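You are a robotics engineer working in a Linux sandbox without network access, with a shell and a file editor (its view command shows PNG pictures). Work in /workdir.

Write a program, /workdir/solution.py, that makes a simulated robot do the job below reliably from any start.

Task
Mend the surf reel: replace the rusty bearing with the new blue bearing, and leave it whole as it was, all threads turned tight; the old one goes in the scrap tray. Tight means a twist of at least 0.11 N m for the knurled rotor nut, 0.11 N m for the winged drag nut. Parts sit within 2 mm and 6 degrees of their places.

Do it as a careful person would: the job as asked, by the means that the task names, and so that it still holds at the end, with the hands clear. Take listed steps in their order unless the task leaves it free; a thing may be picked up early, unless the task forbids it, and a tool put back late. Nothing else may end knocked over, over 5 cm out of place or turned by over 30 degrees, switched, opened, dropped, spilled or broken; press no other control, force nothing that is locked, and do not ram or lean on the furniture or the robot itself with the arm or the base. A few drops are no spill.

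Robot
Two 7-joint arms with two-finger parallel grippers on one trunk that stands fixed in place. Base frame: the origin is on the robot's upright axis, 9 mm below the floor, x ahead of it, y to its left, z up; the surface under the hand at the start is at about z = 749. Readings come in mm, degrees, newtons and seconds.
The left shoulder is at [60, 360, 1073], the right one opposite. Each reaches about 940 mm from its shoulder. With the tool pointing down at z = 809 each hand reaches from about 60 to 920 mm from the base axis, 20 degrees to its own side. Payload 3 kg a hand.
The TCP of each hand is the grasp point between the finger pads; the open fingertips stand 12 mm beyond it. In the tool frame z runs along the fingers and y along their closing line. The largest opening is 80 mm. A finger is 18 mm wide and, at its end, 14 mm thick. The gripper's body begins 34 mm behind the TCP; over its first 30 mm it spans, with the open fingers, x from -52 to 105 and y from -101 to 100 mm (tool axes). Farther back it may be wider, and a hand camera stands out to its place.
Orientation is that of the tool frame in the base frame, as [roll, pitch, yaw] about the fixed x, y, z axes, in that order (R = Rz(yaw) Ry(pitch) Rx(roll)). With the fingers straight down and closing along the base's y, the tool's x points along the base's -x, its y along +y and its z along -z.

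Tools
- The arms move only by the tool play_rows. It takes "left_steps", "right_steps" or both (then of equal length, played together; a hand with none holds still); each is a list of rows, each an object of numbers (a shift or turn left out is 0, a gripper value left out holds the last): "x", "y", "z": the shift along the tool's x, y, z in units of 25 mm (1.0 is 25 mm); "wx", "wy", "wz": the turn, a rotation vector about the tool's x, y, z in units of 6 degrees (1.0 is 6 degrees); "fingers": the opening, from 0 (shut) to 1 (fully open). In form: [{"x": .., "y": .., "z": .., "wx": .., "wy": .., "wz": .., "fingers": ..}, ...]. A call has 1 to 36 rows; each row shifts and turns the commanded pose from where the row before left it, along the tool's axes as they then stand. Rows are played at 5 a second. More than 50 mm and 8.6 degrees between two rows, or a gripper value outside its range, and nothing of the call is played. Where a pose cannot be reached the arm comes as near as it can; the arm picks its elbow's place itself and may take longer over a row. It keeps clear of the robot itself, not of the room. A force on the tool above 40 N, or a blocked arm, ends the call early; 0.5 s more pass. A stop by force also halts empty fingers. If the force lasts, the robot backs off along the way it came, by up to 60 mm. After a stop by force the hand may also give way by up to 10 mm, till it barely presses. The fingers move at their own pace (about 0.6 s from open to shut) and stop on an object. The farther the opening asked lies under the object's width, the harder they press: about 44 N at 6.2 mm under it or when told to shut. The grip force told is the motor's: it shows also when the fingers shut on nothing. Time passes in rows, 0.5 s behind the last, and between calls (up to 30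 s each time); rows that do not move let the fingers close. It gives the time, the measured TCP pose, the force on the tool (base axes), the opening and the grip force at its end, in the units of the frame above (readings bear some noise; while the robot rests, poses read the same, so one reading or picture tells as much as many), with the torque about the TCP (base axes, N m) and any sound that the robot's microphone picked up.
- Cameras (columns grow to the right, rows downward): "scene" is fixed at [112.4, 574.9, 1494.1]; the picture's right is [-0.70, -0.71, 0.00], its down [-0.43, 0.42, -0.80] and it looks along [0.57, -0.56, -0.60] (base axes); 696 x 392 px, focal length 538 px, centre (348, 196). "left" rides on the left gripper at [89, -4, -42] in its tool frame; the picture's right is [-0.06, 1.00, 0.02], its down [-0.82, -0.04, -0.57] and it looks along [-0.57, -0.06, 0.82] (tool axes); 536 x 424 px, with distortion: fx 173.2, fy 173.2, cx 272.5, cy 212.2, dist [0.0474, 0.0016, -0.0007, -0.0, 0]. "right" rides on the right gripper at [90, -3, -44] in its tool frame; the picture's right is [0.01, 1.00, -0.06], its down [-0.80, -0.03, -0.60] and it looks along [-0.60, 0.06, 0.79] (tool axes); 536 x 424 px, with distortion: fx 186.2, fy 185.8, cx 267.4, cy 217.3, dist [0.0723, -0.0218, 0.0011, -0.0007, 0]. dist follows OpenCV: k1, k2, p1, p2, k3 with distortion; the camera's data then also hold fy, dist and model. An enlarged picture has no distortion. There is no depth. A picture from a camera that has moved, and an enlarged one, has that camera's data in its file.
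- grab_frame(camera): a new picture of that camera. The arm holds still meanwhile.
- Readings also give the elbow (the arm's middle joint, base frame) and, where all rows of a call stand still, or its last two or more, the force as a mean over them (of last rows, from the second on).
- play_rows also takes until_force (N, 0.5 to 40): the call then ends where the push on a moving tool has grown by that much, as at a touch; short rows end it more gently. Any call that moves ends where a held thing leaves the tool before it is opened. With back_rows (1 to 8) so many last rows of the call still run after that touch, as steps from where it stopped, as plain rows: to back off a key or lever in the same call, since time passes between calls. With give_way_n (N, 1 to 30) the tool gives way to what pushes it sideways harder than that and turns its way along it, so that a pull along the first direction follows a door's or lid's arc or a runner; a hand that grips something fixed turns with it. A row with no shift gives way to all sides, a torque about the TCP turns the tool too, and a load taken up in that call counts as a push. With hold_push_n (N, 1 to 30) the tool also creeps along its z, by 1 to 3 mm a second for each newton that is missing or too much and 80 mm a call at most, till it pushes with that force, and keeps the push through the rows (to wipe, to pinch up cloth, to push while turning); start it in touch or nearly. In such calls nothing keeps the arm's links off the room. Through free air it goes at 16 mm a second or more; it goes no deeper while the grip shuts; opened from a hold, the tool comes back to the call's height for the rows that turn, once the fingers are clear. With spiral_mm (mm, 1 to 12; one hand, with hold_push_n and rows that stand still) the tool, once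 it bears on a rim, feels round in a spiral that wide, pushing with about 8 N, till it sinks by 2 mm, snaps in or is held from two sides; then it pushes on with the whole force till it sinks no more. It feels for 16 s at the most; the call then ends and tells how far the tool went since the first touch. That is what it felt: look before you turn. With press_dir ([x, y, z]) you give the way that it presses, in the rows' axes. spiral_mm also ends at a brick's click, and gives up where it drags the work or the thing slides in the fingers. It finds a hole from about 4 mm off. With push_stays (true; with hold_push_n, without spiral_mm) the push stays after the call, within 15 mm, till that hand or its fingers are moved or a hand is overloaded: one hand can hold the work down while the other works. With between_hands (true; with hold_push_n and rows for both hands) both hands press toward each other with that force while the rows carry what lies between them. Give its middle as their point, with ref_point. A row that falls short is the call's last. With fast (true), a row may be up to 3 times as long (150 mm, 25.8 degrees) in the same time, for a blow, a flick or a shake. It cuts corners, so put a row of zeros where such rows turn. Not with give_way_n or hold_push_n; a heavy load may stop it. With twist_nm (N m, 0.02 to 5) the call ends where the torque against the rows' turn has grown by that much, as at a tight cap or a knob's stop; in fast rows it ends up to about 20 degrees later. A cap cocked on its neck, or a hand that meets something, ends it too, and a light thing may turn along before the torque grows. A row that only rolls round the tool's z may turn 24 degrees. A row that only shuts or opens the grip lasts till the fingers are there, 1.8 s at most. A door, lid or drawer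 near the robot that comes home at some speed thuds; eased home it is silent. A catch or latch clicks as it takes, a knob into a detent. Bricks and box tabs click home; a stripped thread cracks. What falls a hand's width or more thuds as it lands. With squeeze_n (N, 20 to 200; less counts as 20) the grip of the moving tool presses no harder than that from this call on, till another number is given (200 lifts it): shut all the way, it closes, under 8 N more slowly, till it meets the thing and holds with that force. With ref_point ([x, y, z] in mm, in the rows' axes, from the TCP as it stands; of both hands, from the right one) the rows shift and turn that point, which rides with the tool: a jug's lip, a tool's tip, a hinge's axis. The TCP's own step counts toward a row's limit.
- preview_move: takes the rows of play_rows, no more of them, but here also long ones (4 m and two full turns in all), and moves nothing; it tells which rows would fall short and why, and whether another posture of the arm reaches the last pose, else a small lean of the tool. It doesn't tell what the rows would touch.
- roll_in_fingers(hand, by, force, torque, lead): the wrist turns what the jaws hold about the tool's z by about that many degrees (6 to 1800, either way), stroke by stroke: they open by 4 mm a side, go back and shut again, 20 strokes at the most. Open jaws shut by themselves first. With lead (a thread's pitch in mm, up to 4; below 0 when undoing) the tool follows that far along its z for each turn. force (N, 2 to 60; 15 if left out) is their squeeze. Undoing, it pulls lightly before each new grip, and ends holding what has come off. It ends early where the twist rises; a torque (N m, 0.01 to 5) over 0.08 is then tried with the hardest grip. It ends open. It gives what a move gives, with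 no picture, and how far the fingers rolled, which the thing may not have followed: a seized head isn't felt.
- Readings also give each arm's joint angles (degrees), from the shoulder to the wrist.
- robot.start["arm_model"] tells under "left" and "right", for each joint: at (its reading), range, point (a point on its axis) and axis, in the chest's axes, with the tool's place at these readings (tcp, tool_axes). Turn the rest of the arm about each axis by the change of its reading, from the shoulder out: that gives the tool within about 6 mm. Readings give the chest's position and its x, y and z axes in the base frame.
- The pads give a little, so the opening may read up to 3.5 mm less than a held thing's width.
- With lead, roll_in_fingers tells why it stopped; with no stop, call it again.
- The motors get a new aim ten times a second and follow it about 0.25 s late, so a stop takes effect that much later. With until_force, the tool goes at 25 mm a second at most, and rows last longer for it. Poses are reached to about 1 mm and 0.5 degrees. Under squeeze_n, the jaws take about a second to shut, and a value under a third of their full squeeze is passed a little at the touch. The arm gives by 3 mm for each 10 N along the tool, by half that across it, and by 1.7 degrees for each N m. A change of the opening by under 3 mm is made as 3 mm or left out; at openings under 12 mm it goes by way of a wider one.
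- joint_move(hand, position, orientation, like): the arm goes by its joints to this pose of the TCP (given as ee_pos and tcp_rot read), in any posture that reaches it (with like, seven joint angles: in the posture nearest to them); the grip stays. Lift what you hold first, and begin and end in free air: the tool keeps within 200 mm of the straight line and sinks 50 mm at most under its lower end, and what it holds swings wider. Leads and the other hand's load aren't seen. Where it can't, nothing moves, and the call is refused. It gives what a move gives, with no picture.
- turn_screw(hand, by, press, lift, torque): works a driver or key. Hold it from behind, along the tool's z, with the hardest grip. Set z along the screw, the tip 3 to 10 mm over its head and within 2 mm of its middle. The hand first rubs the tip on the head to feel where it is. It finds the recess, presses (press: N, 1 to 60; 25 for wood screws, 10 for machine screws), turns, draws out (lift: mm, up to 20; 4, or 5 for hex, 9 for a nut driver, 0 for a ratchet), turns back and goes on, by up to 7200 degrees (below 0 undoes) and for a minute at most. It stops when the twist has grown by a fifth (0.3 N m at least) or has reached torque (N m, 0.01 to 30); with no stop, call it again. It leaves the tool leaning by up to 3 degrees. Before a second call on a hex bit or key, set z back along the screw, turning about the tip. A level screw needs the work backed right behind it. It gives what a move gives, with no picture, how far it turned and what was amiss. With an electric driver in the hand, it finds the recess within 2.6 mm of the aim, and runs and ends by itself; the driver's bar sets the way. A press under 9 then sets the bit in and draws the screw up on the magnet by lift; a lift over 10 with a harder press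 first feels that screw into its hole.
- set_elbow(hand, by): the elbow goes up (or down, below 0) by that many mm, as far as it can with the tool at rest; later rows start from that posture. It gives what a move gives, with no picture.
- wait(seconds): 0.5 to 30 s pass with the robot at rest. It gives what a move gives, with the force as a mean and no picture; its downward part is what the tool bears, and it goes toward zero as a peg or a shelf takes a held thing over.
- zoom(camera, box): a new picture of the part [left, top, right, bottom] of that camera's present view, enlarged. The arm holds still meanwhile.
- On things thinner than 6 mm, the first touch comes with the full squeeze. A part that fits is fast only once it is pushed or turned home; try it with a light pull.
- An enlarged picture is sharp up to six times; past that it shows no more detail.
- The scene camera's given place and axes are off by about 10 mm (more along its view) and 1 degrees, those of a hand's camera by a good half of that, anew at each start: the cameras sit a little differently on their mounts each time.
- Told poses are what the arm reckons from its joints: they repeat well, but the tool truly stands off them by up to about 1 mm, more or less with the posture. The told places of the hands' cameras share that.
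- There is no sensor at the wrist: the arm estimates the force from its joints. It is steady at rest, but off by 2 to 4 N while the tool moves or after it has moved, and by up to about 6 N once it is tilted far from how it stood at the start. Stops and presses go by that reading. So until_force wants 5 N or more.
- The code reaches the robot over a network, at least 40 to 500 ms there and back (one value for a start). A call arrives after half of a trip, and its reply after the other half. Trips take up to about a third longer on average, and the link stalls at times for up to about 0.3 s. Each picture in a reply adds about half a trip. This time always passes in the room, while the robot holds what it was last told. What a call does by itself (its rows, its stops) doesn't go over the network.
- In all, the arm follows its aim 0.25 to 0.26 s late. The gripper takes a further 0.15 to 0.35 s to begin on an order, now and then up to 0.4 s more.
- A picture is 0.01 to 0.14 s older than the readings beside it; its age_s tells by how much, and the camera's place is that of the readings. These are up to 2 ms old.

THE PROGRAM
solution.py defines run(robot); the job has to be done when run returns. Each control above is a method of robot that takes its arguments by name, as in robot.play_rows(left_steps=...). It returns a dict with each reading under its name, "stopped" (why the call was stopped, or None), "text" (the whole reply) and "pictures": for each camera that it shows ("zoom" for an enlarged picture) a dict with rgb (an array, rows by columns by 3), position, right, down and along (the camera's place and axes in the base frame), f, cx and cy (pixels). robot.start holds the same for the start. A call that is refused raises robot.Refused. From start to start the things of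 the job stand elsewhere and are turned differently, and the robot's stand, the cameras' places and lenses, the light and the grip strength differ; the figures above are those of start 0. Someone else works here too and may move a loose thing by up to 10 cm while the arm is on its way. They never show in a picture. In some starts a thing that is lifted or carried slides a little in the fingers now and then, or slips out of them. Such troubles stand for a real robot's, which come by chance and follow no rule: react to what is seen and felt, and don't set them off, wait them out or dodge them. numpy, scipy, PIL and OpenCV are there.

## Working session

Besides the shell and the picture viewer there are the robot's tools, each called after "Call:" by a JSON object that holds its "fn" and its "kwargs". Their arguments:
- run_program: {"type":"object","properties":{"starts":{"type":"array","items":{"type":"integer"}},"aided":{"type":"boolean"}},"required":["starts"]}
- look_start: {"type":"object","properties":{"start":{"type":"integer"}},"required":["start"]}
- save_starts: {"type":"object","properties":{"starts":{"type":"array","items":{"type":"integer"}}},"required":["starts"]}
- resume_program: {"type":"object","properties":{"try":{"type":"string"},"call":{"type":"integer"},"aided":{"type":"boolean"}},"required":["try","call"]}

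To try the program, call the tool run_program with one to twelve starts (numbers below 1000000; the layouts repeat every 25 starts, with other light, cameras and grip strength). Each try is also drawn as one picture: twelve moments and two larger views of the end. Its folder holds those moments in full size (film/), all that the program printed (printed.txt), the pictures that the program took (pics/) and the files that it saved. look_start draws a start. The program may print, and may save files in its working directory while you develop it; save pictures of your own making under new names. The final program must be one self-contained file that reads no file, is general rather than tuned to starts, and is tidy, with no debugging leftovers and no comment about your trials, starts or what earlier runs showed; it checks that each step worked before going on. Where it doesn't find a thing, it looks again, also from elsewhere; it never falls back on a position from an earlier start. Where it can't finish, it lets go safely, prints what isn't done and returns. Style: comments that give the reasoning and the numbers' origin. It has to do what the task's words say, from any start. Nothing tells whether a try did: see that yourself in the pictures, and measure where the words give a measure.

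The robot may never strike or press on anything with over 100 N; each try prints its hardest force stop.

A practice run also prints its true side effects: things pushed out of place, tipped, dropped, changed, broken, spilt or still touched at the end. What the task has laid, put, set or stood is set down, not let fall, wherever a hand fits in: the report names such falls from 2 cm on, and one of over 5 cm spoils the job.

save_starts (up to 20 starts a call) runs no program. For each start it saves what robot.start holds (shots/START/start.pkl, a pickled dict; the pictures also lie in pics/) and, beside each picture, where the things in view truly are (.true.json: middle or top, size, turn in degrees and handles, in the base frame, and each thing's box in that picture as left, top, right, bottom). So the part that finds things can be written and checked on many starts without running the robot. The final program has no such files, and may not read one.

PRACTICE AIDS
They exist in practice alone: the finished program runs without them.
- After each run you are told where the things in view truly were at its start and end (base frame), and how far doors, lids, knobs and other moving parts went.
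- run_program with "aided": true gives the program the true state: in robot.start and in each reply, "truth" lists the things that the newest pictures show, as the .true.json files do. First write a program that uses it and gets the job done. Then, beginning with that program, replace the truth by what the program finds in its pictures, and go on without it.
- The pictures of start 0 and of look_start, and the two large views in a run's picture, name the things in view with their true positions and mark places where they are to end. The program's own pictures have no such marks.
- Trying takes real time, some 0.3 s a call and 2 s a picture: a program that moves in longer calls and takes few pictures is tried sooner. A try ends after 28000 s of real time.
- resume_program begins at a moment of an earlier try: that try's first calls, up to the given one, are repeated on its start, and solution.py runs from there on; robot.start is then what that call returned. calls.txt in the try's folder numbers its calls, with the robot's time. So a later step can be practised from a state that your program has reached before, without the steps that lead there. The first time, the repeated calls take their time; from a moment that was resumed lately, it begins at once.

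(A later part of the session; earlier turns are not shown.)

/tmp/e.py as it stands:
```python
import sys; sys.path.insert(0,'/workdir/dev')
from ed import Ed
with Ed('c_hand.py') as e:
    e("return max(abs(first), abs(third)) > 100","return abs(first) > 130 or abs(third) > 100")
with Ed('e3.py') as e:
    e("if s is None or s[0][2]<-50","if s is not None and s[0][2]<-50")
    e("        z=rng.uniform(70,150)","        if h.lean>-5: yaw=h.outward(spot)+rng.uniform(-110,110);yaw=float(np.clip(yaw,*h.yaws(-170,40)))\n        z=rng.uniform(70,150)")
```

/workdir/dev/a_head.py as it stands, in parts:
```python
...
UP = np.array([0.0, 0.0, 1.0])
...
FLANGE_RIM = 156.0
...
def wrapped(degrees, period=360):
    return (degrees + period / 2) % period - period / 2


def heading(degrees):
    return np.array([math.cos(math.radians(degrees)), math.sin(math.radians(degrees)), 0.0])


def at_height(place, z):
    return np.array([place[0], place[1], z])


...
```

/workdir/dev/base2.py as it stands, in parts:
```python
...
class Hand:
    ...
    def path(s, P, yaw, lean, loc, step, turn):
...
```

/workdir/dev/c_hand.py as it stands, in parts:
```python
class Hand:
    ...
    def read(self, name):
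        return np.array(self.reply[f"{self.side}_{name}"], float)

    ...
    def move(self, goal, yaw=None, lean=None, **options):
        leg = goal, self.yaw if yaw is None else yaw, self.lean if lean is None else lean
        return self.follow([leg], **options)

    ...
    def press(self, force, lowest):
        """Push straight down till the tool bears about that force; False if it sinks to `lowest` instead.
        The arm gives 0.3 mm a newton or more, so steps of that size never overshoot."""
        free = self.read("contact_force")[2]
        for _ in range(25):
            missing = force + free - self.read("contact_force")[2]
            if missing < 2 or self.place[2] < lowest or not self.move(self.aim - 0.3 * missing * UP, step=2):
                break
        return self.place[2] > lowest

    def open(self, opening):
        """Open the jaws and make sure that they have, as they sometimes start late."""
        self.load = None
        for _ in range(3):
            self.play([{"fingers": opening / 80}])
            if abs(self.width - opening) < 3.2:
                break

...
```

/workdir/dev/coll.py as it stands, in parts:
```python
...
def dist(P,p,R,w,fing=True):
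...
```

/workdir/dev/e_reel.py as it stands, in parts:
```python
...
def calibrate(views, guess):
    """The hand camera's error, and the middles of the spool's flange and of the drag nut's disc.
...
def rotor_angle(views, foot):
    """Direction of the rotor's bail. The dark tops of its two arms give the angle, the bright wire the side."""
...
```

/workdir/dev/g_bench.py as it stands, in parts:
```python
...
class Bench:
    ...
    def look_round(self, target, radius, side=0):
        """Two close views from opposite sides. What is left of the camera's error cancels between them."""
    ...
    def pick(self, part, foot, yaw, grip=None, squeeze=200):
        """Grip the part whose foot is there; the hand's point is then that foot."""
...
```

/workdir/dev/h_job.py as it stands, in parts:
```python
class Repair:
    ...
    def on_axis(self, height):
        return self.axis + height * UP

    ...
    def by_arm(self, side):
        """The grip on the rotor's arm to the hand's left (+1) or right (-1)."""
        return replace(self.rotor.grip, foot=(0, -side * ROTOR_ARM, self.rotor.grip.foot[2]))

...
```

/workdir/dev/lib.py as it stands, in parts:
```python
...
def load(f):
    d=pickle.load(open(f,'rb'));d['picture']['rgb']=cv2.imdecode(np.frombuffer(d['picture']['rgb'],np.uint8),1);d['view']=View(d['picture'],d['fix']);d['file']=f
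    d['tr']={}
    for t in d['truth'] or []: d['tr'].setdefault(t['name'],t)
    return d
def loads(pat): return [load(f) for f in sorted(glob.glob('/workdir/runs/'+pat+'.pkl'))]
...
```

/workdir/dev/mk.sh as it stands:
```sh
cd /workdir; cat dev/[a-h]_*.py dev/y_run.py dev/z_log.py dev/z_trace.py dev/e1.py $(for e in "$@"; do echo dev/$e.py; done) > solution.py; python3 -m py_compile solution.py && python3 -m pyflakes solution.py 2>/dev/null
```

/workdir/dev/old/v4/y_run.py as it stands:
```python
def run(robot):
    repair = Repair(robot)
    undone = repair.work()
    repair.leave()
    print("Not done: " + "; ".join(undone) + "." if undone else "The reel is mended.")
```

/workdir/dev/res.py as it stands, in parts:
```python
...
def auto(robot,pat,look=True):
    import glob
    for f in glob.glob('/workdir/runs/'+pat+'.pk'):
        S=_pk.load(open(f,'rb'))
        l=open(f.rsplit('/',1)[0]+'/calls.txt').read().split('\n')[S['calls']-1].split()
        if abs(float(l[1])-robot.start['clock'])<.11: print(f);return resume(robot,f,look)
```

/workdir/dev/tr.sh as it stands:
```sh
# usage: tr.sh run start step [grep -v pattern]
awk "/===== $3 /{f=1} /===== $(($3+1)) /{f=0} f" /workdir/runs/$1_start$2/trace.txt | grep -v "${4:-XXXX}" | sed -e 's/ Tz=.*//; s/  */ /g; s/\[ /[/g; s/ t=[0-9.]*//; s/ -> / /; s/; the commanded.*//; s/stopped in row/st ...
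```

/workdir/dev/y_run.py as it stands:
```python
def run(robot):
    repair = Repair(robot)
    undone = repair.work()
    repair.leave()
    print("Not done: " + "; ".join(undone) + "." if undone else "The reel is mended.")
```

```bash
cd /workdir; sh dev/tr.sh 092 282 13 "spot\|feel\|settle" | head -24; echo; sh dev/tr.sh 092 283 4; sh dev/tr.sh 092 283 20 | tail -14;  sh dev/tr.sh 092 283 15 "spot\|feel" | grep -B8 -A6 "passed its"; sh dev/tr.sh 092 252 12 "spot\|feel" | grep -B8 -A6 "passed its"
```

```text
===== 13 refit the retainer
 travel 180 True #550 r at=[-200.8 -99.7 189.9] y=180 l=0 w=28.0 F=[0.3 0.7 -0.4]
 TRUTH None blue bearing [-170.8 -33.5 5.2] [0.2 0.5 93.2] 79.0 0
 TRUTH None gear bridge None [-120.8 -458.5 36.2] -109.0 0
 roll -180 True #553 r at=[-199.9 -99.6 189.8] y=0 l=0 w=28.0 F=[1.2 1.4 0.1]
 sight retainer 0.62 #555 r at=[-200. -99.8 189.5] y=0 l=0 w=28.0 F=[0.5 1.4 0.8]
 move 123.9 -35 True #558 r at=[-200.8 -100.2 13.1] y=124 l=-35 w=43.0 F=[0.1 0.6 0.1]
 travel 123.9 -35 43 True #558 r at=[-200.8 -100.2 13.1] y=124 l=-35 w=43.0 F=[0.1 0.6 0.1]
 move 123.9 -35 True #559 r at=[-200.6 -100.1 0. ] y=124 l=-35 w=43.0 F=[-1.2 -0.6 0.5]
 grip 32.3 200 True #560 r at=[-200.6 -100.1 0. ] y=124 l=-35 w=31.8 F=[-1.1 -0.6 0.7]
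 pick retainer 123.9 True #560 r at=[-200.4 -100.4 0. ] y=124 l=-35 w=31.8 F=[-1.1 -0.6 0.7]
 move 123.9 -35 True #561 r at=[-200.8 -100.5 11.7] y=124 l=-35 w=31.8 F=[1.2 0.4 -0.8]
 fetch retainer None #561 r at=[-200.8 -100.5 11.7] y=124 l=-35 w=31.8 F=[1.2 0.4 -0.8]
 | heard: thud
 | stop 12 (right hand): the held thing left the tool
 | heard: thud, thud
 move 126.1 -35 True #566 r at=[-0.4 -0.2 104.5] y=126 l=-35 w=43.0 F=[-0.1 1.1 0.3]
 travel 126.1 -35 43 True #566 r at=[-0.4 -0.2 104.5] y=126 l=-35 w=43.0 F=[-0.1 1.1 0.3]
 move 126.1 -35 True #567 r at=[-0.2 -0.6 90.4] y=126 l=-35 w=43.0 F=[0.5 0.5 1.8]
 move True #568 r at=[-0.2 -0.4 90.8] y=126 l=-35 w=43.0 F=[0.5 0.5 1.8]
 grip 32.3 200 False #569 r at=[-0. 0.2 90.9] y=126 l=-35 w=20.3 F=[1.2 -0.6 2.5]
 pick retainer 126.1 False #570 r at=[-0. 0.2 90.9] y=126 l=-35 w=43.4 F=[0.1 0.3 2.4]
 travel 180 True #571 r at=[-200.8 -99.9 190.4] y=180 l=0 w=43.4 F=[-0.8 0.3 0.9]
 TRUTH None bearing retainer [-200.8 -100.5 4.2] [-554.8 212.5 -735.8] 32.0 0

===== 4 feel the shaft
 move 1.0 0 True #168 l at=[0.6 0.4 170. ] y=1 l=0 w=0.0 F=[0.5 0.5 -1. ]
 feel True #168 l at=[0.6 0.4 170. ] y=1 l=0 w=0.0 F=[0.5 0.5 -1. ]
 travel 1.0 0 0 True #168 l at=[0.6 0.4 170. ] y=1 l=0 w=0.0 F=[0.5 0.5 -1. ]
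 move True #169 l at=[-0. -0.4 170.4] y=1 l=0 w=0.0 F=[0.4 0.5 -1. ]
 settle None #169 l at=[-0. -0.4 170.4] y=1 l=0 w=0.0 F=[0.4 0.5 -1. ]
 move True #170 l at=[0.1 -0.4 166.9] y=1 l=0 w=0.0 F=[0.3 -0.1 -0.8]
 move True #171 l at=[0.2 -0. 164.6] y=1 l=0 w=0.0 F=[-0.4 0.6 0. ]
 move True #172 l at=[0.2 -0. 164.6] y=1 l=0 w=0.0 F=[-1.6 1.9 5.5]
 move True #173 l at=[0.2 -0. 164.6] y=1 l=0 w=0.0 F=[-2.2 2.4 7.6]
 press 9 904.0 True #173 l at=[0.2 -0. 164.6] y=1 l=0 w=0.0 F=[-2.2 2.4 7.6]
 move True #174 l at=[0.3 -0.3 170.4] y=1 l=0 w=0.0 F=[0.8 0.2 -1.4]
 move 1.0 True #176 l at=[-0.9 0.2 153.8] y=1 l=0 w=15.9 F=[0.6 0.2 -0.7]
 grip 6 True #177 l at=[0.2 0.5 153.8] y=1 l=0 w=5.5 F=[0.8 2.6 -0.8]
 move -89.0 True #179 l at=[0.1 -0.3 154.4] y=-89 l=0 w=15.4 F=[-0.6 1.6 -0.8]
 grip 6 True #180 l at=[0.4 0.1 154. ] y=-89 l=0 w=5.5 F=[1. 1.6 -1. ]
 roll -180.0 -0.5 True #1078 l at=[-0.6 0.1 157.1] y=-180 l=0 w=6.1 F=[-1.5 -0.6 -1.1]
 roll 180.0 True #1080 l at=[0. -0.7 157.2] y=0 l=0 w=42.0 F=[-0.2 -0.5 -1.3]
 move True #1081 l at=[-0. -0.6 157. ] y=0 l=0 w=42.0 F=[0. -0.4 -1.3]
 settle 0.7 None #1081 l at=[-0. -0.6 157. ] y=0 l=0 w=42.0 F=[0. -0.4 -1.3]
 grip 6.2 20 True #1082 l at=[-0. -0.4 157. ] y=0 l=0 w=6.1 F=[0.1 -0.2 -1.3]
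 roll -165.0 -0.5 True #1083 l at=[-0.1 -0.3 156.6] y=-165 l=0 w=6.1 F=[-0.7 -0.2 -2.1]
 | stop 1 (left hand): force passed its limit at 40 N (the readings are from after the stop)
 roll -15.0 -0.0 False #1084 l at=[-0.1 -0.3 156.7] y=-177 l=0 w=6.1 F=[0.6 -0.3 -1.3]
 roll -2.8 -0.0 True #1085 l at=[-0.1 -0.3 156.8] y=-180 l=0 w=6.4 F=[0.9 -0.3 -2.1]
 roll 180.0 True #1087 l at=[-0.8 -0.8 156.9] y=0 l=0 w=42.3 F=[2.1 -0.6 -1.1]
 move True #1088 l at=[-0.2 -0. 156.8] y=0 l=0 w=42.3 F=[2.2 -0.6 -0.6]
 settle 0.7 None #1088 l at=[-0.2 -0. 156.8] y=0 l=0 w=42.3 F=[2.2 -0.6 -0.6]
 grip 6.2 20 True #1089 l at=[-0.3 -0.4 156.9] y=0 l=0 w=6.1 F=[1.7 -1. -0.3]
 roll -15 -0.0 True #1090 l at=[0. -0.4 157. ] y=-15 l=0 w=10.7 F=[0.8 0. -1.9]
 grip 19.1 True #749 l at=[-0.1 -0.3 116.2] y=-45 l=25 w=19.4 F=[-1.4 -1.6 -0.1]
 move -133.0 25 True #750 l at=[-0.2 -0.2 116.1] y=-133 l=25 w=19.4 F=[-3.3 -1.4 -0.6]
 grip 19.1 True #753 l at=[0.3 -0.4 116.2] y=-45 l=25 w=19.4 F=[-0.1 -1.6 -0.2]
 move -133.0 25 True #754 l at=[-0.3 -0.3 116.2] y=-133 l=25 w=19.4 F=[-3. -1.3 0.1]
 grip 19.1 True #757 l at=[-0.1 -0.2 116. ] y=-45 l=25 w=19.4 F=[-1. 1.1 -1. ]
 move -133.0 25 True #758 l at=[0. -0.1 116.1] y=-133 l=25 w=19.4 F=[-3.9 -1.1 0.1]
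 grip 19.1 True #761 l at=[-0.1 -0. 115.9] y=-45 l=25 w=19.4 F=[-1.6 -0.2 -1.4]
 move -133.0 25 True #762 l at=[-0.1 0.2 115.8] y=-133 l=25 w=19.4 F=[-2.8 0.9 0.1]
 | stop 16 (left hand): force passed its limit at 40 N (the readings are from after the stop)
 grip 19.1 True #765 l at=[-0. -0.1 116.1] y=-45 l=25 w=19.4 F=[0.2 0.5 -1.7]
 move -133.0 25 True #766 l at=[-0.3 -0. 116.1] y=-133 l=25 w=19.4 F=[-1.7 0.5 -0.7]
 grip 19.1 True #769 l at=[-0. -0.2 116.2] y=-45 l=25 w=19.7 F=[0.1 0.1 0.3]
 move -133.0 25 True #770 l at=[-0.3 0. 116.2] y=-133 l=25 w=19.7 F=[-1.1 1.4 -0.3]
 grip 19.1 True #773 l at=[-0.1 -0.1 116.4] y=-45 l=25 w=19.7 F=[-2.2 0.6 -0.6]
 move -133.0 25 True #774 l at=[-0.4 -0. 116.3] y=-133 l=25 w=19.7 F=[-2.7 0.1 -0.6]
 move True #601 r at=[0.5 -0.1 124.9] y=125 l=-40 w=15.4 F=[-5.6 -4.2 20.8]
 move True #602 r at=[0.7 0.2 121.5] y=125 l=-40 w=15.5 F=[-5. -3.1 19.8]
 move True #603 r at=[0.6 0.4 118.2] y=125 l=-40 w=15.5 F=[-4.6 -4.3 19.2]
 move True #604 r at=[0.5 0.4 114.4] y=125 l=-40 w=15.5 F=[-4.3 -4.5 19.2]
 move True #605 r at=[1. 0.6 110.4] y=125 l=-40 w=15.5 F=[-4.7 -3.5 19.6]
 move True #606 r at=[1.3 0.4 106.6] y=125 l=-40 w=15.5 F=[-2.4 -2.6 19. ]
 move True #607 r at=[1.5 0.3 102.7] y=125 l=-40 w=15.5 F=[-3. -3.6 18.8]
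 move True #608 r at=[1.3 0.4 99.7] y=125 l=-40 w=15.5 F=[-3. -3.4 20.3]
 | stop 2 (right hand): force passed its limit at 40 N (the readings are from after the stop)
 move False #609 r at=[1.2 1.3 98.8] y=125 l=-40 w=15.3 F=[-2. -0.3 3.7]
 press 32 833.5 True #609 r at=[1.2 1.3 98.8] y=125 l=-40 w=15.3 F=[-2. -0.3 3.7]
 move True #610 r at=[1.4 1. 98.8] y=125 l=-40 w=15.1 F=[-1.4 0.8 3.1]
 move True #611 r at=[0.7 -0.2 98.8] y=125 l=-40 w=15.1 F=[-0.8 0.1 1.1]
```

```bash
cd /workdir; cat > dev/chk.py <<'E'
exec(open('/workdir/dev/lib.py').read())
import re
for run in sorted(glob.glob('/workdir/runs/'+sys.argv[1]+'*')):
    r=os.path.basename(run);out=[]
    sts=sorted(glob.glob(run+'/state*.pk'))
    if not sts: continue
    st=pickle.load(open(sts[-1],'rb'));ax=st['job']['axis']
    for tag in ('00','21'):
        ds=[d for d in loads(r+'/v*_%s*'%tag) if d['kind']=='zoom' and d['target'][2]>ax[2]+100][-6:]
        if len(ds)<6: continue
        vs=[d['view'] for d in ds]
        fix,fl,nut,mis=calibrate(vs,ds[-1]['target'])
        foot=at_height(nut,fl[2]-FLANGE_RIM)
        out.append(f"{foot-ax} fl-nut {(fl-nut)[:2]} sl {nut[2]-fl[2]-4.9:.2f} mis {mis:.2f} ang {wrapped(rotor_angle(vs,foot+84*UP))-st['facing']:.1f}")
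    print(r,' | '.join(out))
E
python3 dev/chk.py 092
```

```text
092_start234 [-0.15  0.48  0.76] fl-nut [0.08 0.07] sl 1.40 mis 0.05 ang 0.0 | [-0.28  0.56  0.73] fl-nut [-0.34 -0.01] sl 0.14 mis 0.05 ang 0.0
092_start251 [ 0.29 -0.3   0.24] fl-nut [0.12 0.08] sl 0.81 mis 0.05 ang 0.0 | [ 0.28 -0.34  0.61] fl-nut [-0.18  0.11] sl -0.06 mis 0.05 ang 0.0
092_start252 [0.3  0.17 0.42] fl-nut [0.1  0.06] sl 0.18 mis 0.06 ang 0.0 | [0.16 0.04 0.91] fl-nut [0.01 0.29] sl -0.15 mis 0.05 ang 0.5
092_start255 [ 0.   -0.11  0.7 ] fl-nut [0.08 0.04] sl 1.77 mis 0.05 ang 0.0 | [ 0.14 -0.18  1.07] fl-nut [-0.11 -0.37] sl -0.21 mis 0.05 ang 0.5
092_start275 [ 0.15 -0.18  0.42] fl-nut [0.04 0.05] sl -0.09 mis 0.07 ang 0.0 | [0.06 0.09 0.49] fl-nut [0.02 0.34] sl -0.08 mis 0.04 ang 0.5
092_start278 [-0.29 -0.2   0.75] fl-nut [0.05 0.01] sl 1.04 mis 0.07 ang 0.0 | [-0.06 -0.08  0.47] fl-nut [ 0.17 -0.11] sl 0.00 mis 0.06 ang 0.0
092_start279 [-0.28 -0.   -0.14] fl-nut [0.07 0.08] sl 0.10 mis 0.07 ang 0.0 | [-0.3   0.06  0.35] fl-nut [0.33 0.22] sl 0.04 mis 0.06 ang -0.5
092_start281 [0.37 0.12 0.5 ] fl-nut [0.07 0.05] sl 1.36 mis 0.07 ang 0.0 | [0.43 0.06 0.29] fl-nut [ 0.05 -0.24] sl -0.03 mis 0.08 ang -0.5
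092_start282 [-0.04 -0.14  0.26] fl-nut [0.07 0.02] sl 2.07 mis 0.06 ang 0.0
092_start283 [-0.36 -0.5   1.42] fl-nut [0.09 0.05] sl 0.07 mis 0.06 ang 0.0 | [-0.36 -0.62  1.95] fl-nut [-0.02 -0.02] sl -0.02 mis 0.05 ang 0.0
092_start285 [-0.12  0.03 -0.44] fl-nut [0.09 0.08] sl 1.39 mis 0.06 ang 0.0 | [-0.14 -0.03  0.17] fl-nut [-0.29 -0.11] sl 0.09 mis 0.05 ang 0.5
092_start286 [0.01 0.35 0.29] fl-nut [0.08 0.08] sl 1.31 mis 0.06 ang 0.0 | [0.2  0.6  0.07] fl-nut [ 0.38 -0.23] sl -0.04 mis 0.07 ang 1.0
```

```bash
cd /workdir; python3 - <<'E'
import sys; sys.path.insert(0,'/workdir/dev'); from ed import Ed
with Ed('h_job.py') as e:
    e('''        self.slack = None  # how''','''        self.first_seen = None  # the same by the camera alone, for the last check
        self.slack = None  # how''')
    e('''                self.axis, self.slack, facing = seen
''','''                self.first_seen, self.slack, facing = seen
                self.axis = self.first_seen.copy()
''')
    e('''        if np.linalg.norm(foot - self.axis) > 1.5 or''','''        if math.dist(foot, self.first_seen) > 1.5 or''')
E
python3 -c "
import pickle
for s in (250,251,253,161): print(s,pickle.load(open(f'runs/083_start{s}/state07.pk','rb'))['calls'])
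for s in (234,286): print(s,pickle.load(open(f'runs/092_start{s}/state16.pk','rb'))['calls'])"
cat > dev/e11.py <<'E'
VAR=[(51,20)]
def run(robot):
    job=auto(robot,'083_start*/state07') or auto(robot,'092_start*/state16');h=job.hand;foot=job.on_axis(84)
    def ang(): return rotor_angle(job.bench.look_round(job.on_axis(140), 48), foot)
    a=ang()
    for k,(z,sq) in enumerate(VAR):
        turn=35*h.sign if abs(a-job.bench.facing)<17 else -35*h.sign
        g=job.by_arm(np.sign(heading(a+turn/2 + 90) @ (h.shoulder - foot)));g=replace(g,foot=(0,g.foot[1],z))
        ok=job.bench.pick(job.rotor,foot,a,g,sq);w=h.width;F=h.read('contact_force');h.load=None
        h.move(h.aim,a+turn,turn=4);s=f"w {w} {h.width} dF {h.read('contact_force')-F} err {h.place-h.aim}";h.open(16)
        b=ang();print(z,sq,ok,s,'asked',turn,'got',b-a,flush=True);a=b
E
sh dev/mk.sh res e11
```

```text
250 194
251 192
253 184
161 179
234 838
286 824
```

Call:
{"fn": "resume_program", "kwargs": {"try": "083_start250", "call": 194}}

```text
start 250: the program ran to its end; ended at 367 s after 26 calls; force stops 0; side effects: none; picture: runs/093_start250/film.png
truly, at the start (base frame, mm): blue bearing middle [453.0, 65.0, 754.0], turned -21.0 degrees; surf reel rotor middle [607.0, 84.0, 861.0], turned -89.0 degrees; surf reel spool middle [599.0, 84.0, 881.0], turned -89.0 degrees; winged drag nut middle [599.0, 84.0, 915.0], turned -89.0 degrees; scrap tray top [666.0, -88.0, 753.0], turned -97.0 degrees; scrap tray middle [666.0, -88.0, 760.0], turned -97.0 degrees; gear cover middle [655.0, -363.0, 768.0], turned -112.0 degrees; surf reel leaflet middle [905.0, 20.0, 881.0], turned -78.0 degrees
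truly, at the end (base frame, mm): blue bearing middle [453.0, 65.0, 754.0], turned -21.0 degrees; surf reel rotor middle [606.0, 87.0, 861.0], turned -71.0 degrees; clicker gear middle [419.0, 13.0, 752.0], turned 2.0 degrees; red spool shim middle [480.0, 4.0, 751.0], turned 1.0 degrees; surf reel spool middle [459.0, 214.0, 773.0], turned -89.0 degrees; knurled rotor nut middle [599.0, 84.0, 862.0], turned -89.0 degrees; winged drag nut middle [479.0, 124.0, 758.0], turned 180.0 degrees; scrap tray top [666.0, -88.0, 753.0], turned -97.0 degrees; scrap tray middle [666.0, -88.0, 760.0], turned -97.0 degrees; surf reel leaflet middle [905.0, 20.0, 881.0], turned -78.0 degrees; pawl spring middle [619.0, 333.0, 753.0], turned -167.0 degrees; fly reel spool middle [717.0, 354.0, 769.0], turned -131.0 degrees; twin grip handle middle [429.0, -634.0, 764.0], turned -101.0 degrees; brass drive gear middle [428.0, -517.0, 754.0], turned -64.0 degrees; pinion gear middle [480.0, -505.0, 756.0], turned -137.0 degrees; red pawl middle [571.0, 435.0, 753.0], turned -19.0 degrees
/workdir/runs/083_start250/state07.pk
51 20 True w 7.4 5.9 dF [ 5.3 -3.9  1.6] err [ 0.1 -1.2  1.1] asked 35 got 17.5
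```

```bash
cd /workdir; sed -i 's/^VAR=.*/VAR=[(52,200)]*3/' dev/e11.py; sh dev/mk.sh res e11
```

```text
(no output)
```

Call:
{"fn": "resume_program", "kwargs": {"try": "083_start250", "call": 194}}

```text
start 250: the program ran to its end; ended at 415 s after 52 calls; force stops 0; side effects: none; picture: runs/094_start250/film.png
truly, at the start (base frame, mm): blue bearing middle [453.0, 65.0, 754.0], turned -21.0 degrees; surf reel rotor middle [607.0, 84.0, 861.0], turned -89.0 degrees; surf reel spool middle [599.0, 84.0, 881.0], turned -89.0 degrees; winged drag nut middle [599.0, 84.0, 915.0], turned -89.0 degrees; scrap tray top [666.0, -88.0, 753.0], turned -97.0 degrees; scrap tray middle [666.0, -88.0, 760.0], turned -97.0 degrees; gear cover middle [655.0, -363.0, 768.0], turned -112.0 degrees; surf reel leaflet middle [905.0, 20.0, 881.0], turned -78.0 degrees
truly, at the end (base frame, mm): blue bearing middle [453.0, 65.0, 754.0], turned -21.0 degrees; surf reel rotor middle [605.0, 89.0, 861.0], turned -54.0 degrees; clicker gear middle [419.0, 13.0, 752.0], turned 2.0 degrees; red spool shim middle [480.0, 4.0, 751.0], turned 1.0 degrees; surf reel spool middle [459.0, 214.0, 773.0], turned -89.0 degrees; knurled rotor nut middle [599.0, 84.0, 862.0], turned -89.0 degrees; winged drag nut middle [479.0, 124.0, 758.0], turned 180.0 degrees; scrap tray top [666.0, -88.0, 753.0], turned -97.0 degrees; scrap tray middle [666.0, -88.0, 760.0], turned -97.0 degrees; surf reel leaflet middle [905.0, 20.0, 881.0], turned -78.0 degrees; pawl spring middle [619.0, 333.0, 753.0], turned -167.0 degrees; fly reel spool middle [717.0, 354.0, 769.0], turned -131.0 degrees; twin grip handle middle [429.0, -634.0, 764.0], turned -101.0 degrees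; brass drive gear middle [428.0, -517.0, 754.0], turned -64.0 degrees; pinion gear middle [480.0, -505.0, 756.0], turned -137.0 degrees; red pawl middle [571.0, 435.0, 753.0], turned -19.0 degrees
/workdir/runs/083_start250/state07.pk
!! 359.2  stopped in row 9 (left hand): the held thing left 
52 200 True w 7.2 0.0 dF [ 3.6  0.1 -0.2] err [0. 0. 0.] asked 35 got 0.0
!! 383.0  stopped in row 9 (left hand): the held thing left 
52 200 True w 7.2 0.0 dF [-0.7 -1.6 -0.6] err [0. 0. 0.] asked 35 got 0.0
52 200 True w 7.2 7.2 dF [1.4 3.  0.4] err [ 0.5 -0.2 -0.2] asked 35 got 33.5
```

```bash
cd /workdir; sed -i 's/^VAR=.*/VAR=[(59,20),(59,20),(52,20),(52,20),(59,200),(59,200),(52,200),(52,200)]*3/' dev/e11.py; sh dev/mk.sh res e11
```

```text
(no output)
```

Call:
{"fn": "resume_program", "kwargs": {"try": "092_start234", "call": 838}}

```text
start 234: the program ran to its end; ended at 2404 s after 340 calls; force stops 0; side effects: none; picture: runs/095_start234/film.png
truly, at the start (base frame, mm): blue bearing middle [695.0, 79.0, 745.0], turned 93.0 degrees; surf reel rotor middle [771.0, -83.0, 851.0], turned -90.0 degrees; surf reel spool middle [762.0, -83.0, 872.0], turned -90.0 degrees; winged drag nut middle [762.0, -83.0, 907.0], turned 22.0 degrees; scrap tray top [767.0, -237.0, 743.0], turned -123.0 degrees; red pawl middle [705.0, 236.0, 743.0], turned 81.0 degrees; red pawl middle [714.0, 284.0, 743.0], turned 3.0 degrees; pawl spring middle [815.0, 155.0, 743.0], turned -169.0 degrees; wooden grip middle [691.0, 356.0, 752.0], turned -104.0 degrees; bronze click wheel middle [791.0, 289.0, 743.0], turned -54.0 degrees
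truly, at the end (base frame, mm): blue bearing middle [763.0, -83.0, 833.0], turned 124.0 degrees; surf reel rotor middle [771.0, -84.0, 851.0], turned -94.0 degrees; clicker gear middle [583.0, -63.0, 742.0], turned 180.0 degrees; red spool shim middle [643.0, -43.0, 742.0], turned 180.0 degrees; surf reel spool middle [623.0, -213.0, 764.0], turned -90.0 degrees; knurled rotor nut middle [762.0, -83.0, 852.0], turned 131.0 degrees; winged drag nut middle [643.0, -123.0, 749.0], turned 0.0 degrees; rusty bearing middle [765.0, -236.0, 749.0], turned -54.0 degrees; scrap tray top [767.0, -237.0, 743.0], turned -123.0 degrees; scrap tray middle [767.0, -237.0, 750.0], turned -123.0 degrees; surf reel leaflet middle [1047.0, -195.0, 872.0], turned -109.0 degrees; pawl spring middle [815.0, 155.0, 743.0], turned -169.0 degrees; red pawl middle [705.0, 236.0, 743.0], turned 81.0 degrees
/workdir/runs/092_start234/state16.pk
!! 1768.5  stopped in row 9 (right hand): the held thing left
59 20 True w 7.3 3.1 dF [-1.8 -1.4 -0.3] err [0. 0. 0.] asked 35 got 0.5
59 20 True w 7.3 7.3 dF [-0.1 -0.7 -1.4] err [-0.4  0.1  0.2] asked 35 got 35.0
52 20 True w 7.3 7.3 dF [ 0.6  0.3 -1.5] err [ 0.5 -0.4  0. ] asked -35 got -34.5
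52 20 True w 7.3 7.3 dF [-1.3  0.6  0. ] err [0.2 0.4 0.1] asked 35 got 34.5
59 200 True w 7.3 7.1 dF [ 0.7 -0.3  0. ] err [ 0.4 -0.2 -0.3] asked -35 got -33.5
59 200 True w 7.1 7.1 dF [-1.4  0.5 -0.9] err [ 0.6 -0.3 -0.4] asked 35 got 34.5
52 200 True w 7.3 7.3 dF [2.1 0.9 1.1] err [-0.6 -0.2 -0.2] asked -35 got -33.5
52 200 True w 7.3 7.3 dF [-0.2 -0.6 -1.8] err [-0.4 -0.2  0.6] asked 35 got 34.0
59 20 True w 7.3 7.3 dF [ 0.   0.6 -1. ] err [-0.4 -0.4  0.1] asked -35 got -34.0
59 20 True w 7.3 7.3 dF [0.4 0.1 0. ] err [-0.1 -0.5 -0. ] asked 35 got 34.0
52 20 True w 7.3 7.3 dF [-1.  -0.6  0.8] err [ 0.4 -0.2  0.2] asked -35 got -33.0
52 20 True w 7.3 7.3 dF [-1.8  0.4  1.4] err [-0.7 -0.   0.5] asked 35 got 34.0
59 200 True w 7.3 7.1 dF [ 2.6  0.6 -0.6] err [-0.2 -0.2 -0.6] asked -35 got -34.5
59 200 True w 7.1 7.1 dF [-1.1  1.  -1.3] err [ 0.1 -1.  -0.2] asked 35 got 34.0
52 200 True w 7.3 7.3 dF [ 1.2 -0.9 -0.9] err [ 0.3  0.3 -0.1] asked -35 got -34.0
52 200 True w 7.3 7.3 dF [ 1.1  0.6 -0.4] err [0.3 0.4 0. ] asked 35 got 34.0
59 20 True w 7.3 7.3 dF [ 0.4 -1.   0.5] err [ 0.2 -0.2 -0.2] asked -35 got -34.0
59 20 True w 7.3 7.3 dF [ 0.3 -0.8 -0.5] err [-0.1 -0.4 -0.1] asked 35 got 35.0
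52 20 True w 7.3 7.3 dF [ 1.  -0.4 -0.7] err [0.3 0.1 0. ] asked -35 got -34.5
52 20 True w 7.3 7.3 dF [0.  1.3 0. ] err [ 0.1 -0.1  0.1] asked 35 got 34.0
59 200 True w 7.1 7.1 dF [-2.3  0.2 -1.6] err [-0.  -0.4 -0.2] asked -35 got -34.0
59 200 True w 7.3 7.3 dF [-1.4 -0.3 -1.9] err [-0.   0.1  0.3] asked 35 got 34.0
52 200 True w 7.3 7.3 dF [ 0.   1.7 -0.6] err [-0.3 -0.3 -0.2] asked -35 got -33.5
52 200 True w 7.3 7.3 dF [-0.6 -0.1 -0.1] err [ 0.  -0.5  0.3] asked 35 got 34.0
```

```bash
cd /workdir; sed -i 's/^VAR=.*/VAR=[(59,20)]*2/; s/h.move(h.aim,a+turn,turn=4)/h.follow([(h.aim+2*UP,a,0),(h.aim+2*UP,a,0),(h.aim+2*UP,a+turn,0)],turn=4)/' dev/e11.py; sh dev/mk.sh res e11
```

```text
(no output)
```

Call:
{"fn": "resume_program", "kwargs": {"try": "083_start250", "call": 194}}

```text
start 250: the program ran to its end; ended at 395 s after 42 calls; force stops 0; side effects: none; picture: runs/096_start250/film.png
truly, at the start (base frame, mm): blue bearing middle [453.0, 65.0, 754.0], turned -21.0 degrees; surf reel rotor middle [607.0, 84.0, 861.0], turned -89.0 degrees; surf reel spool middle [599.0, 84.0, 881.0], turned -89.0 degrees; winged drag nut middle [599.0, 84.0, 915.0], turned -89.0 degrees; scrap tray top [666.0, -88.0, 753.0], turned -97.0 degrees; scrap tray middle [666.0, -88.0, 760.0], turned -97.0 degrees; gear cover middle [655.0, -363.0, 768.0], turned -112.0 degrees; surf reel leaflet middle [905.0, 20.0, 881.0], turned -78.0 degrees
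truly, at the end (base frame, mm): blue bearing middle [453.0, 65.0, 754.0], turned -21.0 degrees; surf reel rotor middle [607.0, 85.0, 861.0], turned -90.0 degrees; clicker gear middle [419.0, 13.0, 752.0], turned 2.0 degrees; red spool shim middle [480.0, 4.0, 751.0], turned 1.0 degrees; surf reel spool middle [459.0, 214.0, 773.0], turned -89.0 degrees; knurled rotor nut middle [599.0, 84.0, 862.0], turned -89.0 degrees; winged drag nut middle [479.0, 124.0, 758.0], turned 180.0 degrees; scrap tray top [666.0, -88.0, 753.0], turned -97.0 degrees; scrap tray middle [666.0, -88.0, 760.0], turned -97.0 degrees; surf reel leaflet middle [905.0, 20.0, 881.0], turned -78.0 degrees; pawl spring middle [619.0, 333.0, 753.0], turned -167.0 degrees; fly reel spool middle [717.0, 354.0, 769.0], turned -131.0 degrees; twin grip handle middle [429.0, -634.0, 764.0], turned -101.0 degrees; brass drive gear middle [428.0, -517.0, 754.0], turned -64.0 degrees; pinion gear middle [480.0, -505.0, 756.0], turned -137.0 degrees; red pawl middle [571.0, 435.0, 753.0], turned -19.0 degrees
/workdir/runs/083_start250/state07.pk
59 20 True w 7.2 7.2 dF [ 2.  -1.1 -7.3] err [ 0.2  0.6 -1.5] asked 35 got 34.0
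59 20 True w 7.4 7.4 dF [ 0.   1.2 -3.1] err [ 0.2 -0.1 -1.1] asked -35 got -35.5
```

Call:
{"fn": "resume_program", "kwargs": {"try": "092_start234", "call": 838}}

```text
start 234: the program ran to its end; ended at 1806 s after 40 calls; force stops 0; side effects: none; picture: runs/097_start234/film.png
truly, at the start (base frame, mm): blue bearing middle [695.0, 79.0, 745.0], turned 93.0 degrees; surf reel rotor middle [771.0, -83.0, 851.0], turned -90.0 degrees; surf reel spool middle [762.0, -83.0, 872.0], turned -90.0 degrees; winged drag nut middle [762.0, -83.0, 907.0], turned 22.0 degrees; scrap tray top [767.0, -237.0, 743.0], turned -123.0 degrees; red pawl middle [705.0, 236.0, 743.0], turned 81.0 degrees; red pawl middle [714.0, 284.0, 743.0], turned 3.0 degrees; pawl spring middle [815.0, 155.0, 743.0], turned -169.0 degrees; wooden grip middle [691.0, 356.0, 752.0], turned -104.0 degrees; bronze click wheel middle [791.0, 289.0, 743.0], turned -54.0 degrees
truly, at the end (base frame, mm): surf reel rotor middle [768.0, -89.0, 851.0], turned -132.0 degrees; clicker gear middle [583.0, -63.0, 742.0], turned 180.0 degrees; red spool shim middle [643.0, -43.0, 742.0], turned 180.0 degrees; surf reel spool middle [623.0, -213.0, 764.0], turned -90.0 degrees; knurled rotor nut middle [762.0, -83.0, 852.0], turned 131.0 degrees; winged drag nut middle [643.0, -123.0, 749.0], turned 0.0 degrees; rusty bearing middle [765.0, -236.0, 749.0], turned -54.0 degrees; scrap tray top [767.0, -237.0, 743.0], turned -123.0 degrees; scrap tray middle [767.0, -237.0, 750.0], turned -123.0 degrees; surf reel leaflet middle [1047.0, -195.0, 872.0], turned -109.0 degrees; pawl spring middle [815.0, 155.0, 743.0], turned -169.0 degrees; red pawl middle [705.0,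 236.0, 743.0], turned 81.0 degrees
/workdir/runs/092_start234/state16.pk
59 20 True w 7.3 7.3 dF [-2.2  0.2 -3. ] err [ 0.3 -0.  -0.9] asked 35 got 35.0
59 20 True w 7.3 7.3 dF [ 0.3  1.1 -2.9] err [-0.2 -0.5 -1.6] asked -35 got -33.5
```

```bash
cd /workdir; sed -i 's/h.follow(\[(h.aim+2\*UP,a,0),(h.aim+2\*UP,a,0),(h.aim+2\*UP,a+turn,0)\],turn=4)/h.follow([(h.aim,a-turn\/5,0),(h.aim,a+turn,0)],turn=7.5)/' dev/e11.py; grep follow dev/e11.py; sh dev/mk.sh res e11
```

```text
        h.follow([(h.aim,a-turn/5,0),(h.aim,a+turn,0)],turn=7.5);s=f"w {w} {h.width} dF {h.read('contact_force')-F} err {h.place-h.aim}";h.open(16)
```

Call:
{"fn": "resume_program", "kwargs": {"try": "083_start250", "call": 194}}

```text
start 250: the program ran to its end; ended at 393 s after 42 calls; force stops 0; side effects: none; picture: runs/098_start250/film.png
truly, at the start (base frame, mm): blue bearing middle [453.0, 65.0, 754.0], turned -21.0 degrees; surf reel rotor middle [607.0, 84.0, 861.0], turned -89.0 degrees; surf reel spool middle [599.0, 84.0, 881.0], turned -89.0 degrees; winged drag nut middle [599.0, 84.0, 915.0], turned -89.0 degrees; scrap tray top [666.0, -88.0, 753.0], turned -97.0 degrees; scrap tray middle [666.0, -88.0, 760.0], turned -97.0 degrees; gear cover middle [655.0, -363.0, 768.0], turned -112.0 degrees; surf reel leaflet middle [905.0, 20.0, 881.0], turned -78.0 degrees
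truly, at the end (base frame, mm): blue bearing middle [453.0, 65.0, 754.0], turned -21.0 degrees; surf reel rotor middle [607.0, 84.0, 861.0], turned -88.0 degrees; clicker gear middle [419.0, 13.0, 752.0], turned 2.0 degrees; red spool shim middle [480.0, 4.0, 751.0], turned 1.0 degrees; surf reel spool middle [459.0, 214.0, 773.0], turned -89.0 degrees; knurled rotor nut middle [599.0, 84.0, 862.0], turned -89.0 degrees; winged drag nut middle [479.0, 124.0, 758.0], turned 180.0 degrees; scrap tray top [666.0, -88.0, 753.0], turned -97.0 degrees; scrap tray middle [666.0, -88.0, 760.0], turned -97.0 degrees; surf reel leaflet middle [905.0, 20.0, 881.0], turned -78.0 degrees; pawl spring middle [619.0, 333.0, 753.0], turned -167.0 degrees; fly reel spool middle [717.0, 354.0, 769.0], turned -131.0 degrees; twin grip handle middle [429.0, -634.0, 764.0], turned -101.0 degrees; brass drive gear middle [428.0, -517.0, 754.0], turned -64.0 degrees; pinion gear middle [480.0, -505.0, 756.0], turned -137.0 degrees; red pawl middle [571.0, 435.0, 753.0], turned -19.0 degrees
/workdir/runs/083_start250/state07.pk
59 20 True w 7.2 7.2 dF [ 1.3  1.1 -1. ] err [-0.1  0.2  0.1] asked 35 got 34.5
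59 20 True w 7.4 7.4 dF [-2.2 -1.2  0.1] err [-0.1  0.  -0.2] asked -35 got -33.5
```

Call:
{"fn": "resume_program", "kwargs": {"try": "092_start234", "call": 838}}

```text
start 234: the program ran to its end; ended at 1804 s after 38 calls; force stops 0; side effects: none; picture: runs/099_start234/film.png
truly, at the start (base frame, mm): blue bearing middle [695.0, 79.0, 745.0], turned 93.0 degrees; surf reel rotor middle [771.0, -83.0, 851.0], turned -90.0 degrees; surf reel spool middle [762.0, -83.0, 872.0], turned -90.0 degrees; winged drag nut middle [762.0, -83.0, 907.0], turned 22.0 degrees; scrap tray top [767.0, -237.0, 743.0], turned -123.0 degrees; red pawl middle [705.0, 236.0, 743.0], turned 81.0 degrees; red pawl middle [714.0, 284.0, 743.0], turned 3.0 degrees; pawl spring middle [815.0, 155.0, 743.0], turned -169.0 degrees; wooden grip middle [691.0, 356.0, 752.0], turned -104.0 degrees; bronze click wheel middle [791.0, 289.0, 743.0], turned -54.0 degrees
truly, at the end (base frame, mm): surf reel rotor middle [771.0, -85.0, 851.0], turned -100.0 degrees; clicker gear middle [583.0, -63.0, 742.0], turned 180.0 degrees; red spool shim middle [643.0, -43.0, 742.0], turned 180.0 degrees; surf reel spool middle [623.0, -213.0, 764.0], turned -90.0 degrees; knurled rotor nut middle [762.0, -83.0, 852.0], turned 131.0 degrees; winged drag nut middle [643.0, -123.0, 749.0], turned 0.0 degrees; rusty bearing middle [765.0, -236.0, 749.0], turned -54.0 degrees; scrap tray top [767.0, -237.0, 743.0], turned -123.0 degrees; scrap tray middle [767.0, -237.0, 750.0], turned -123.0 degrees; surf reel leaflet middle [1047.0, -195.0, 872.0], turned -109.0 degrees; pawl spring middle [815.0, 155.0, 743.0], turned -169.0 degrees; red pawl middle [705.0,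 236.0, 743.0], turned 81.0 degrees
/workdir/runs/092_start234/state16.pk
!! 1767.8  stopped in row 7 (right hand): the held thing left
59 20 True w 7.3 6.7 dF [-0.5 -0.1 -0.8] err [0. 0. 0.] asked 35 got -1.5
59 20 True w 7.3 7.6 dF [-1.2 -1.  -0.7] err [-0.4 -0.1 -0.2] asked 35 got 34.5
```

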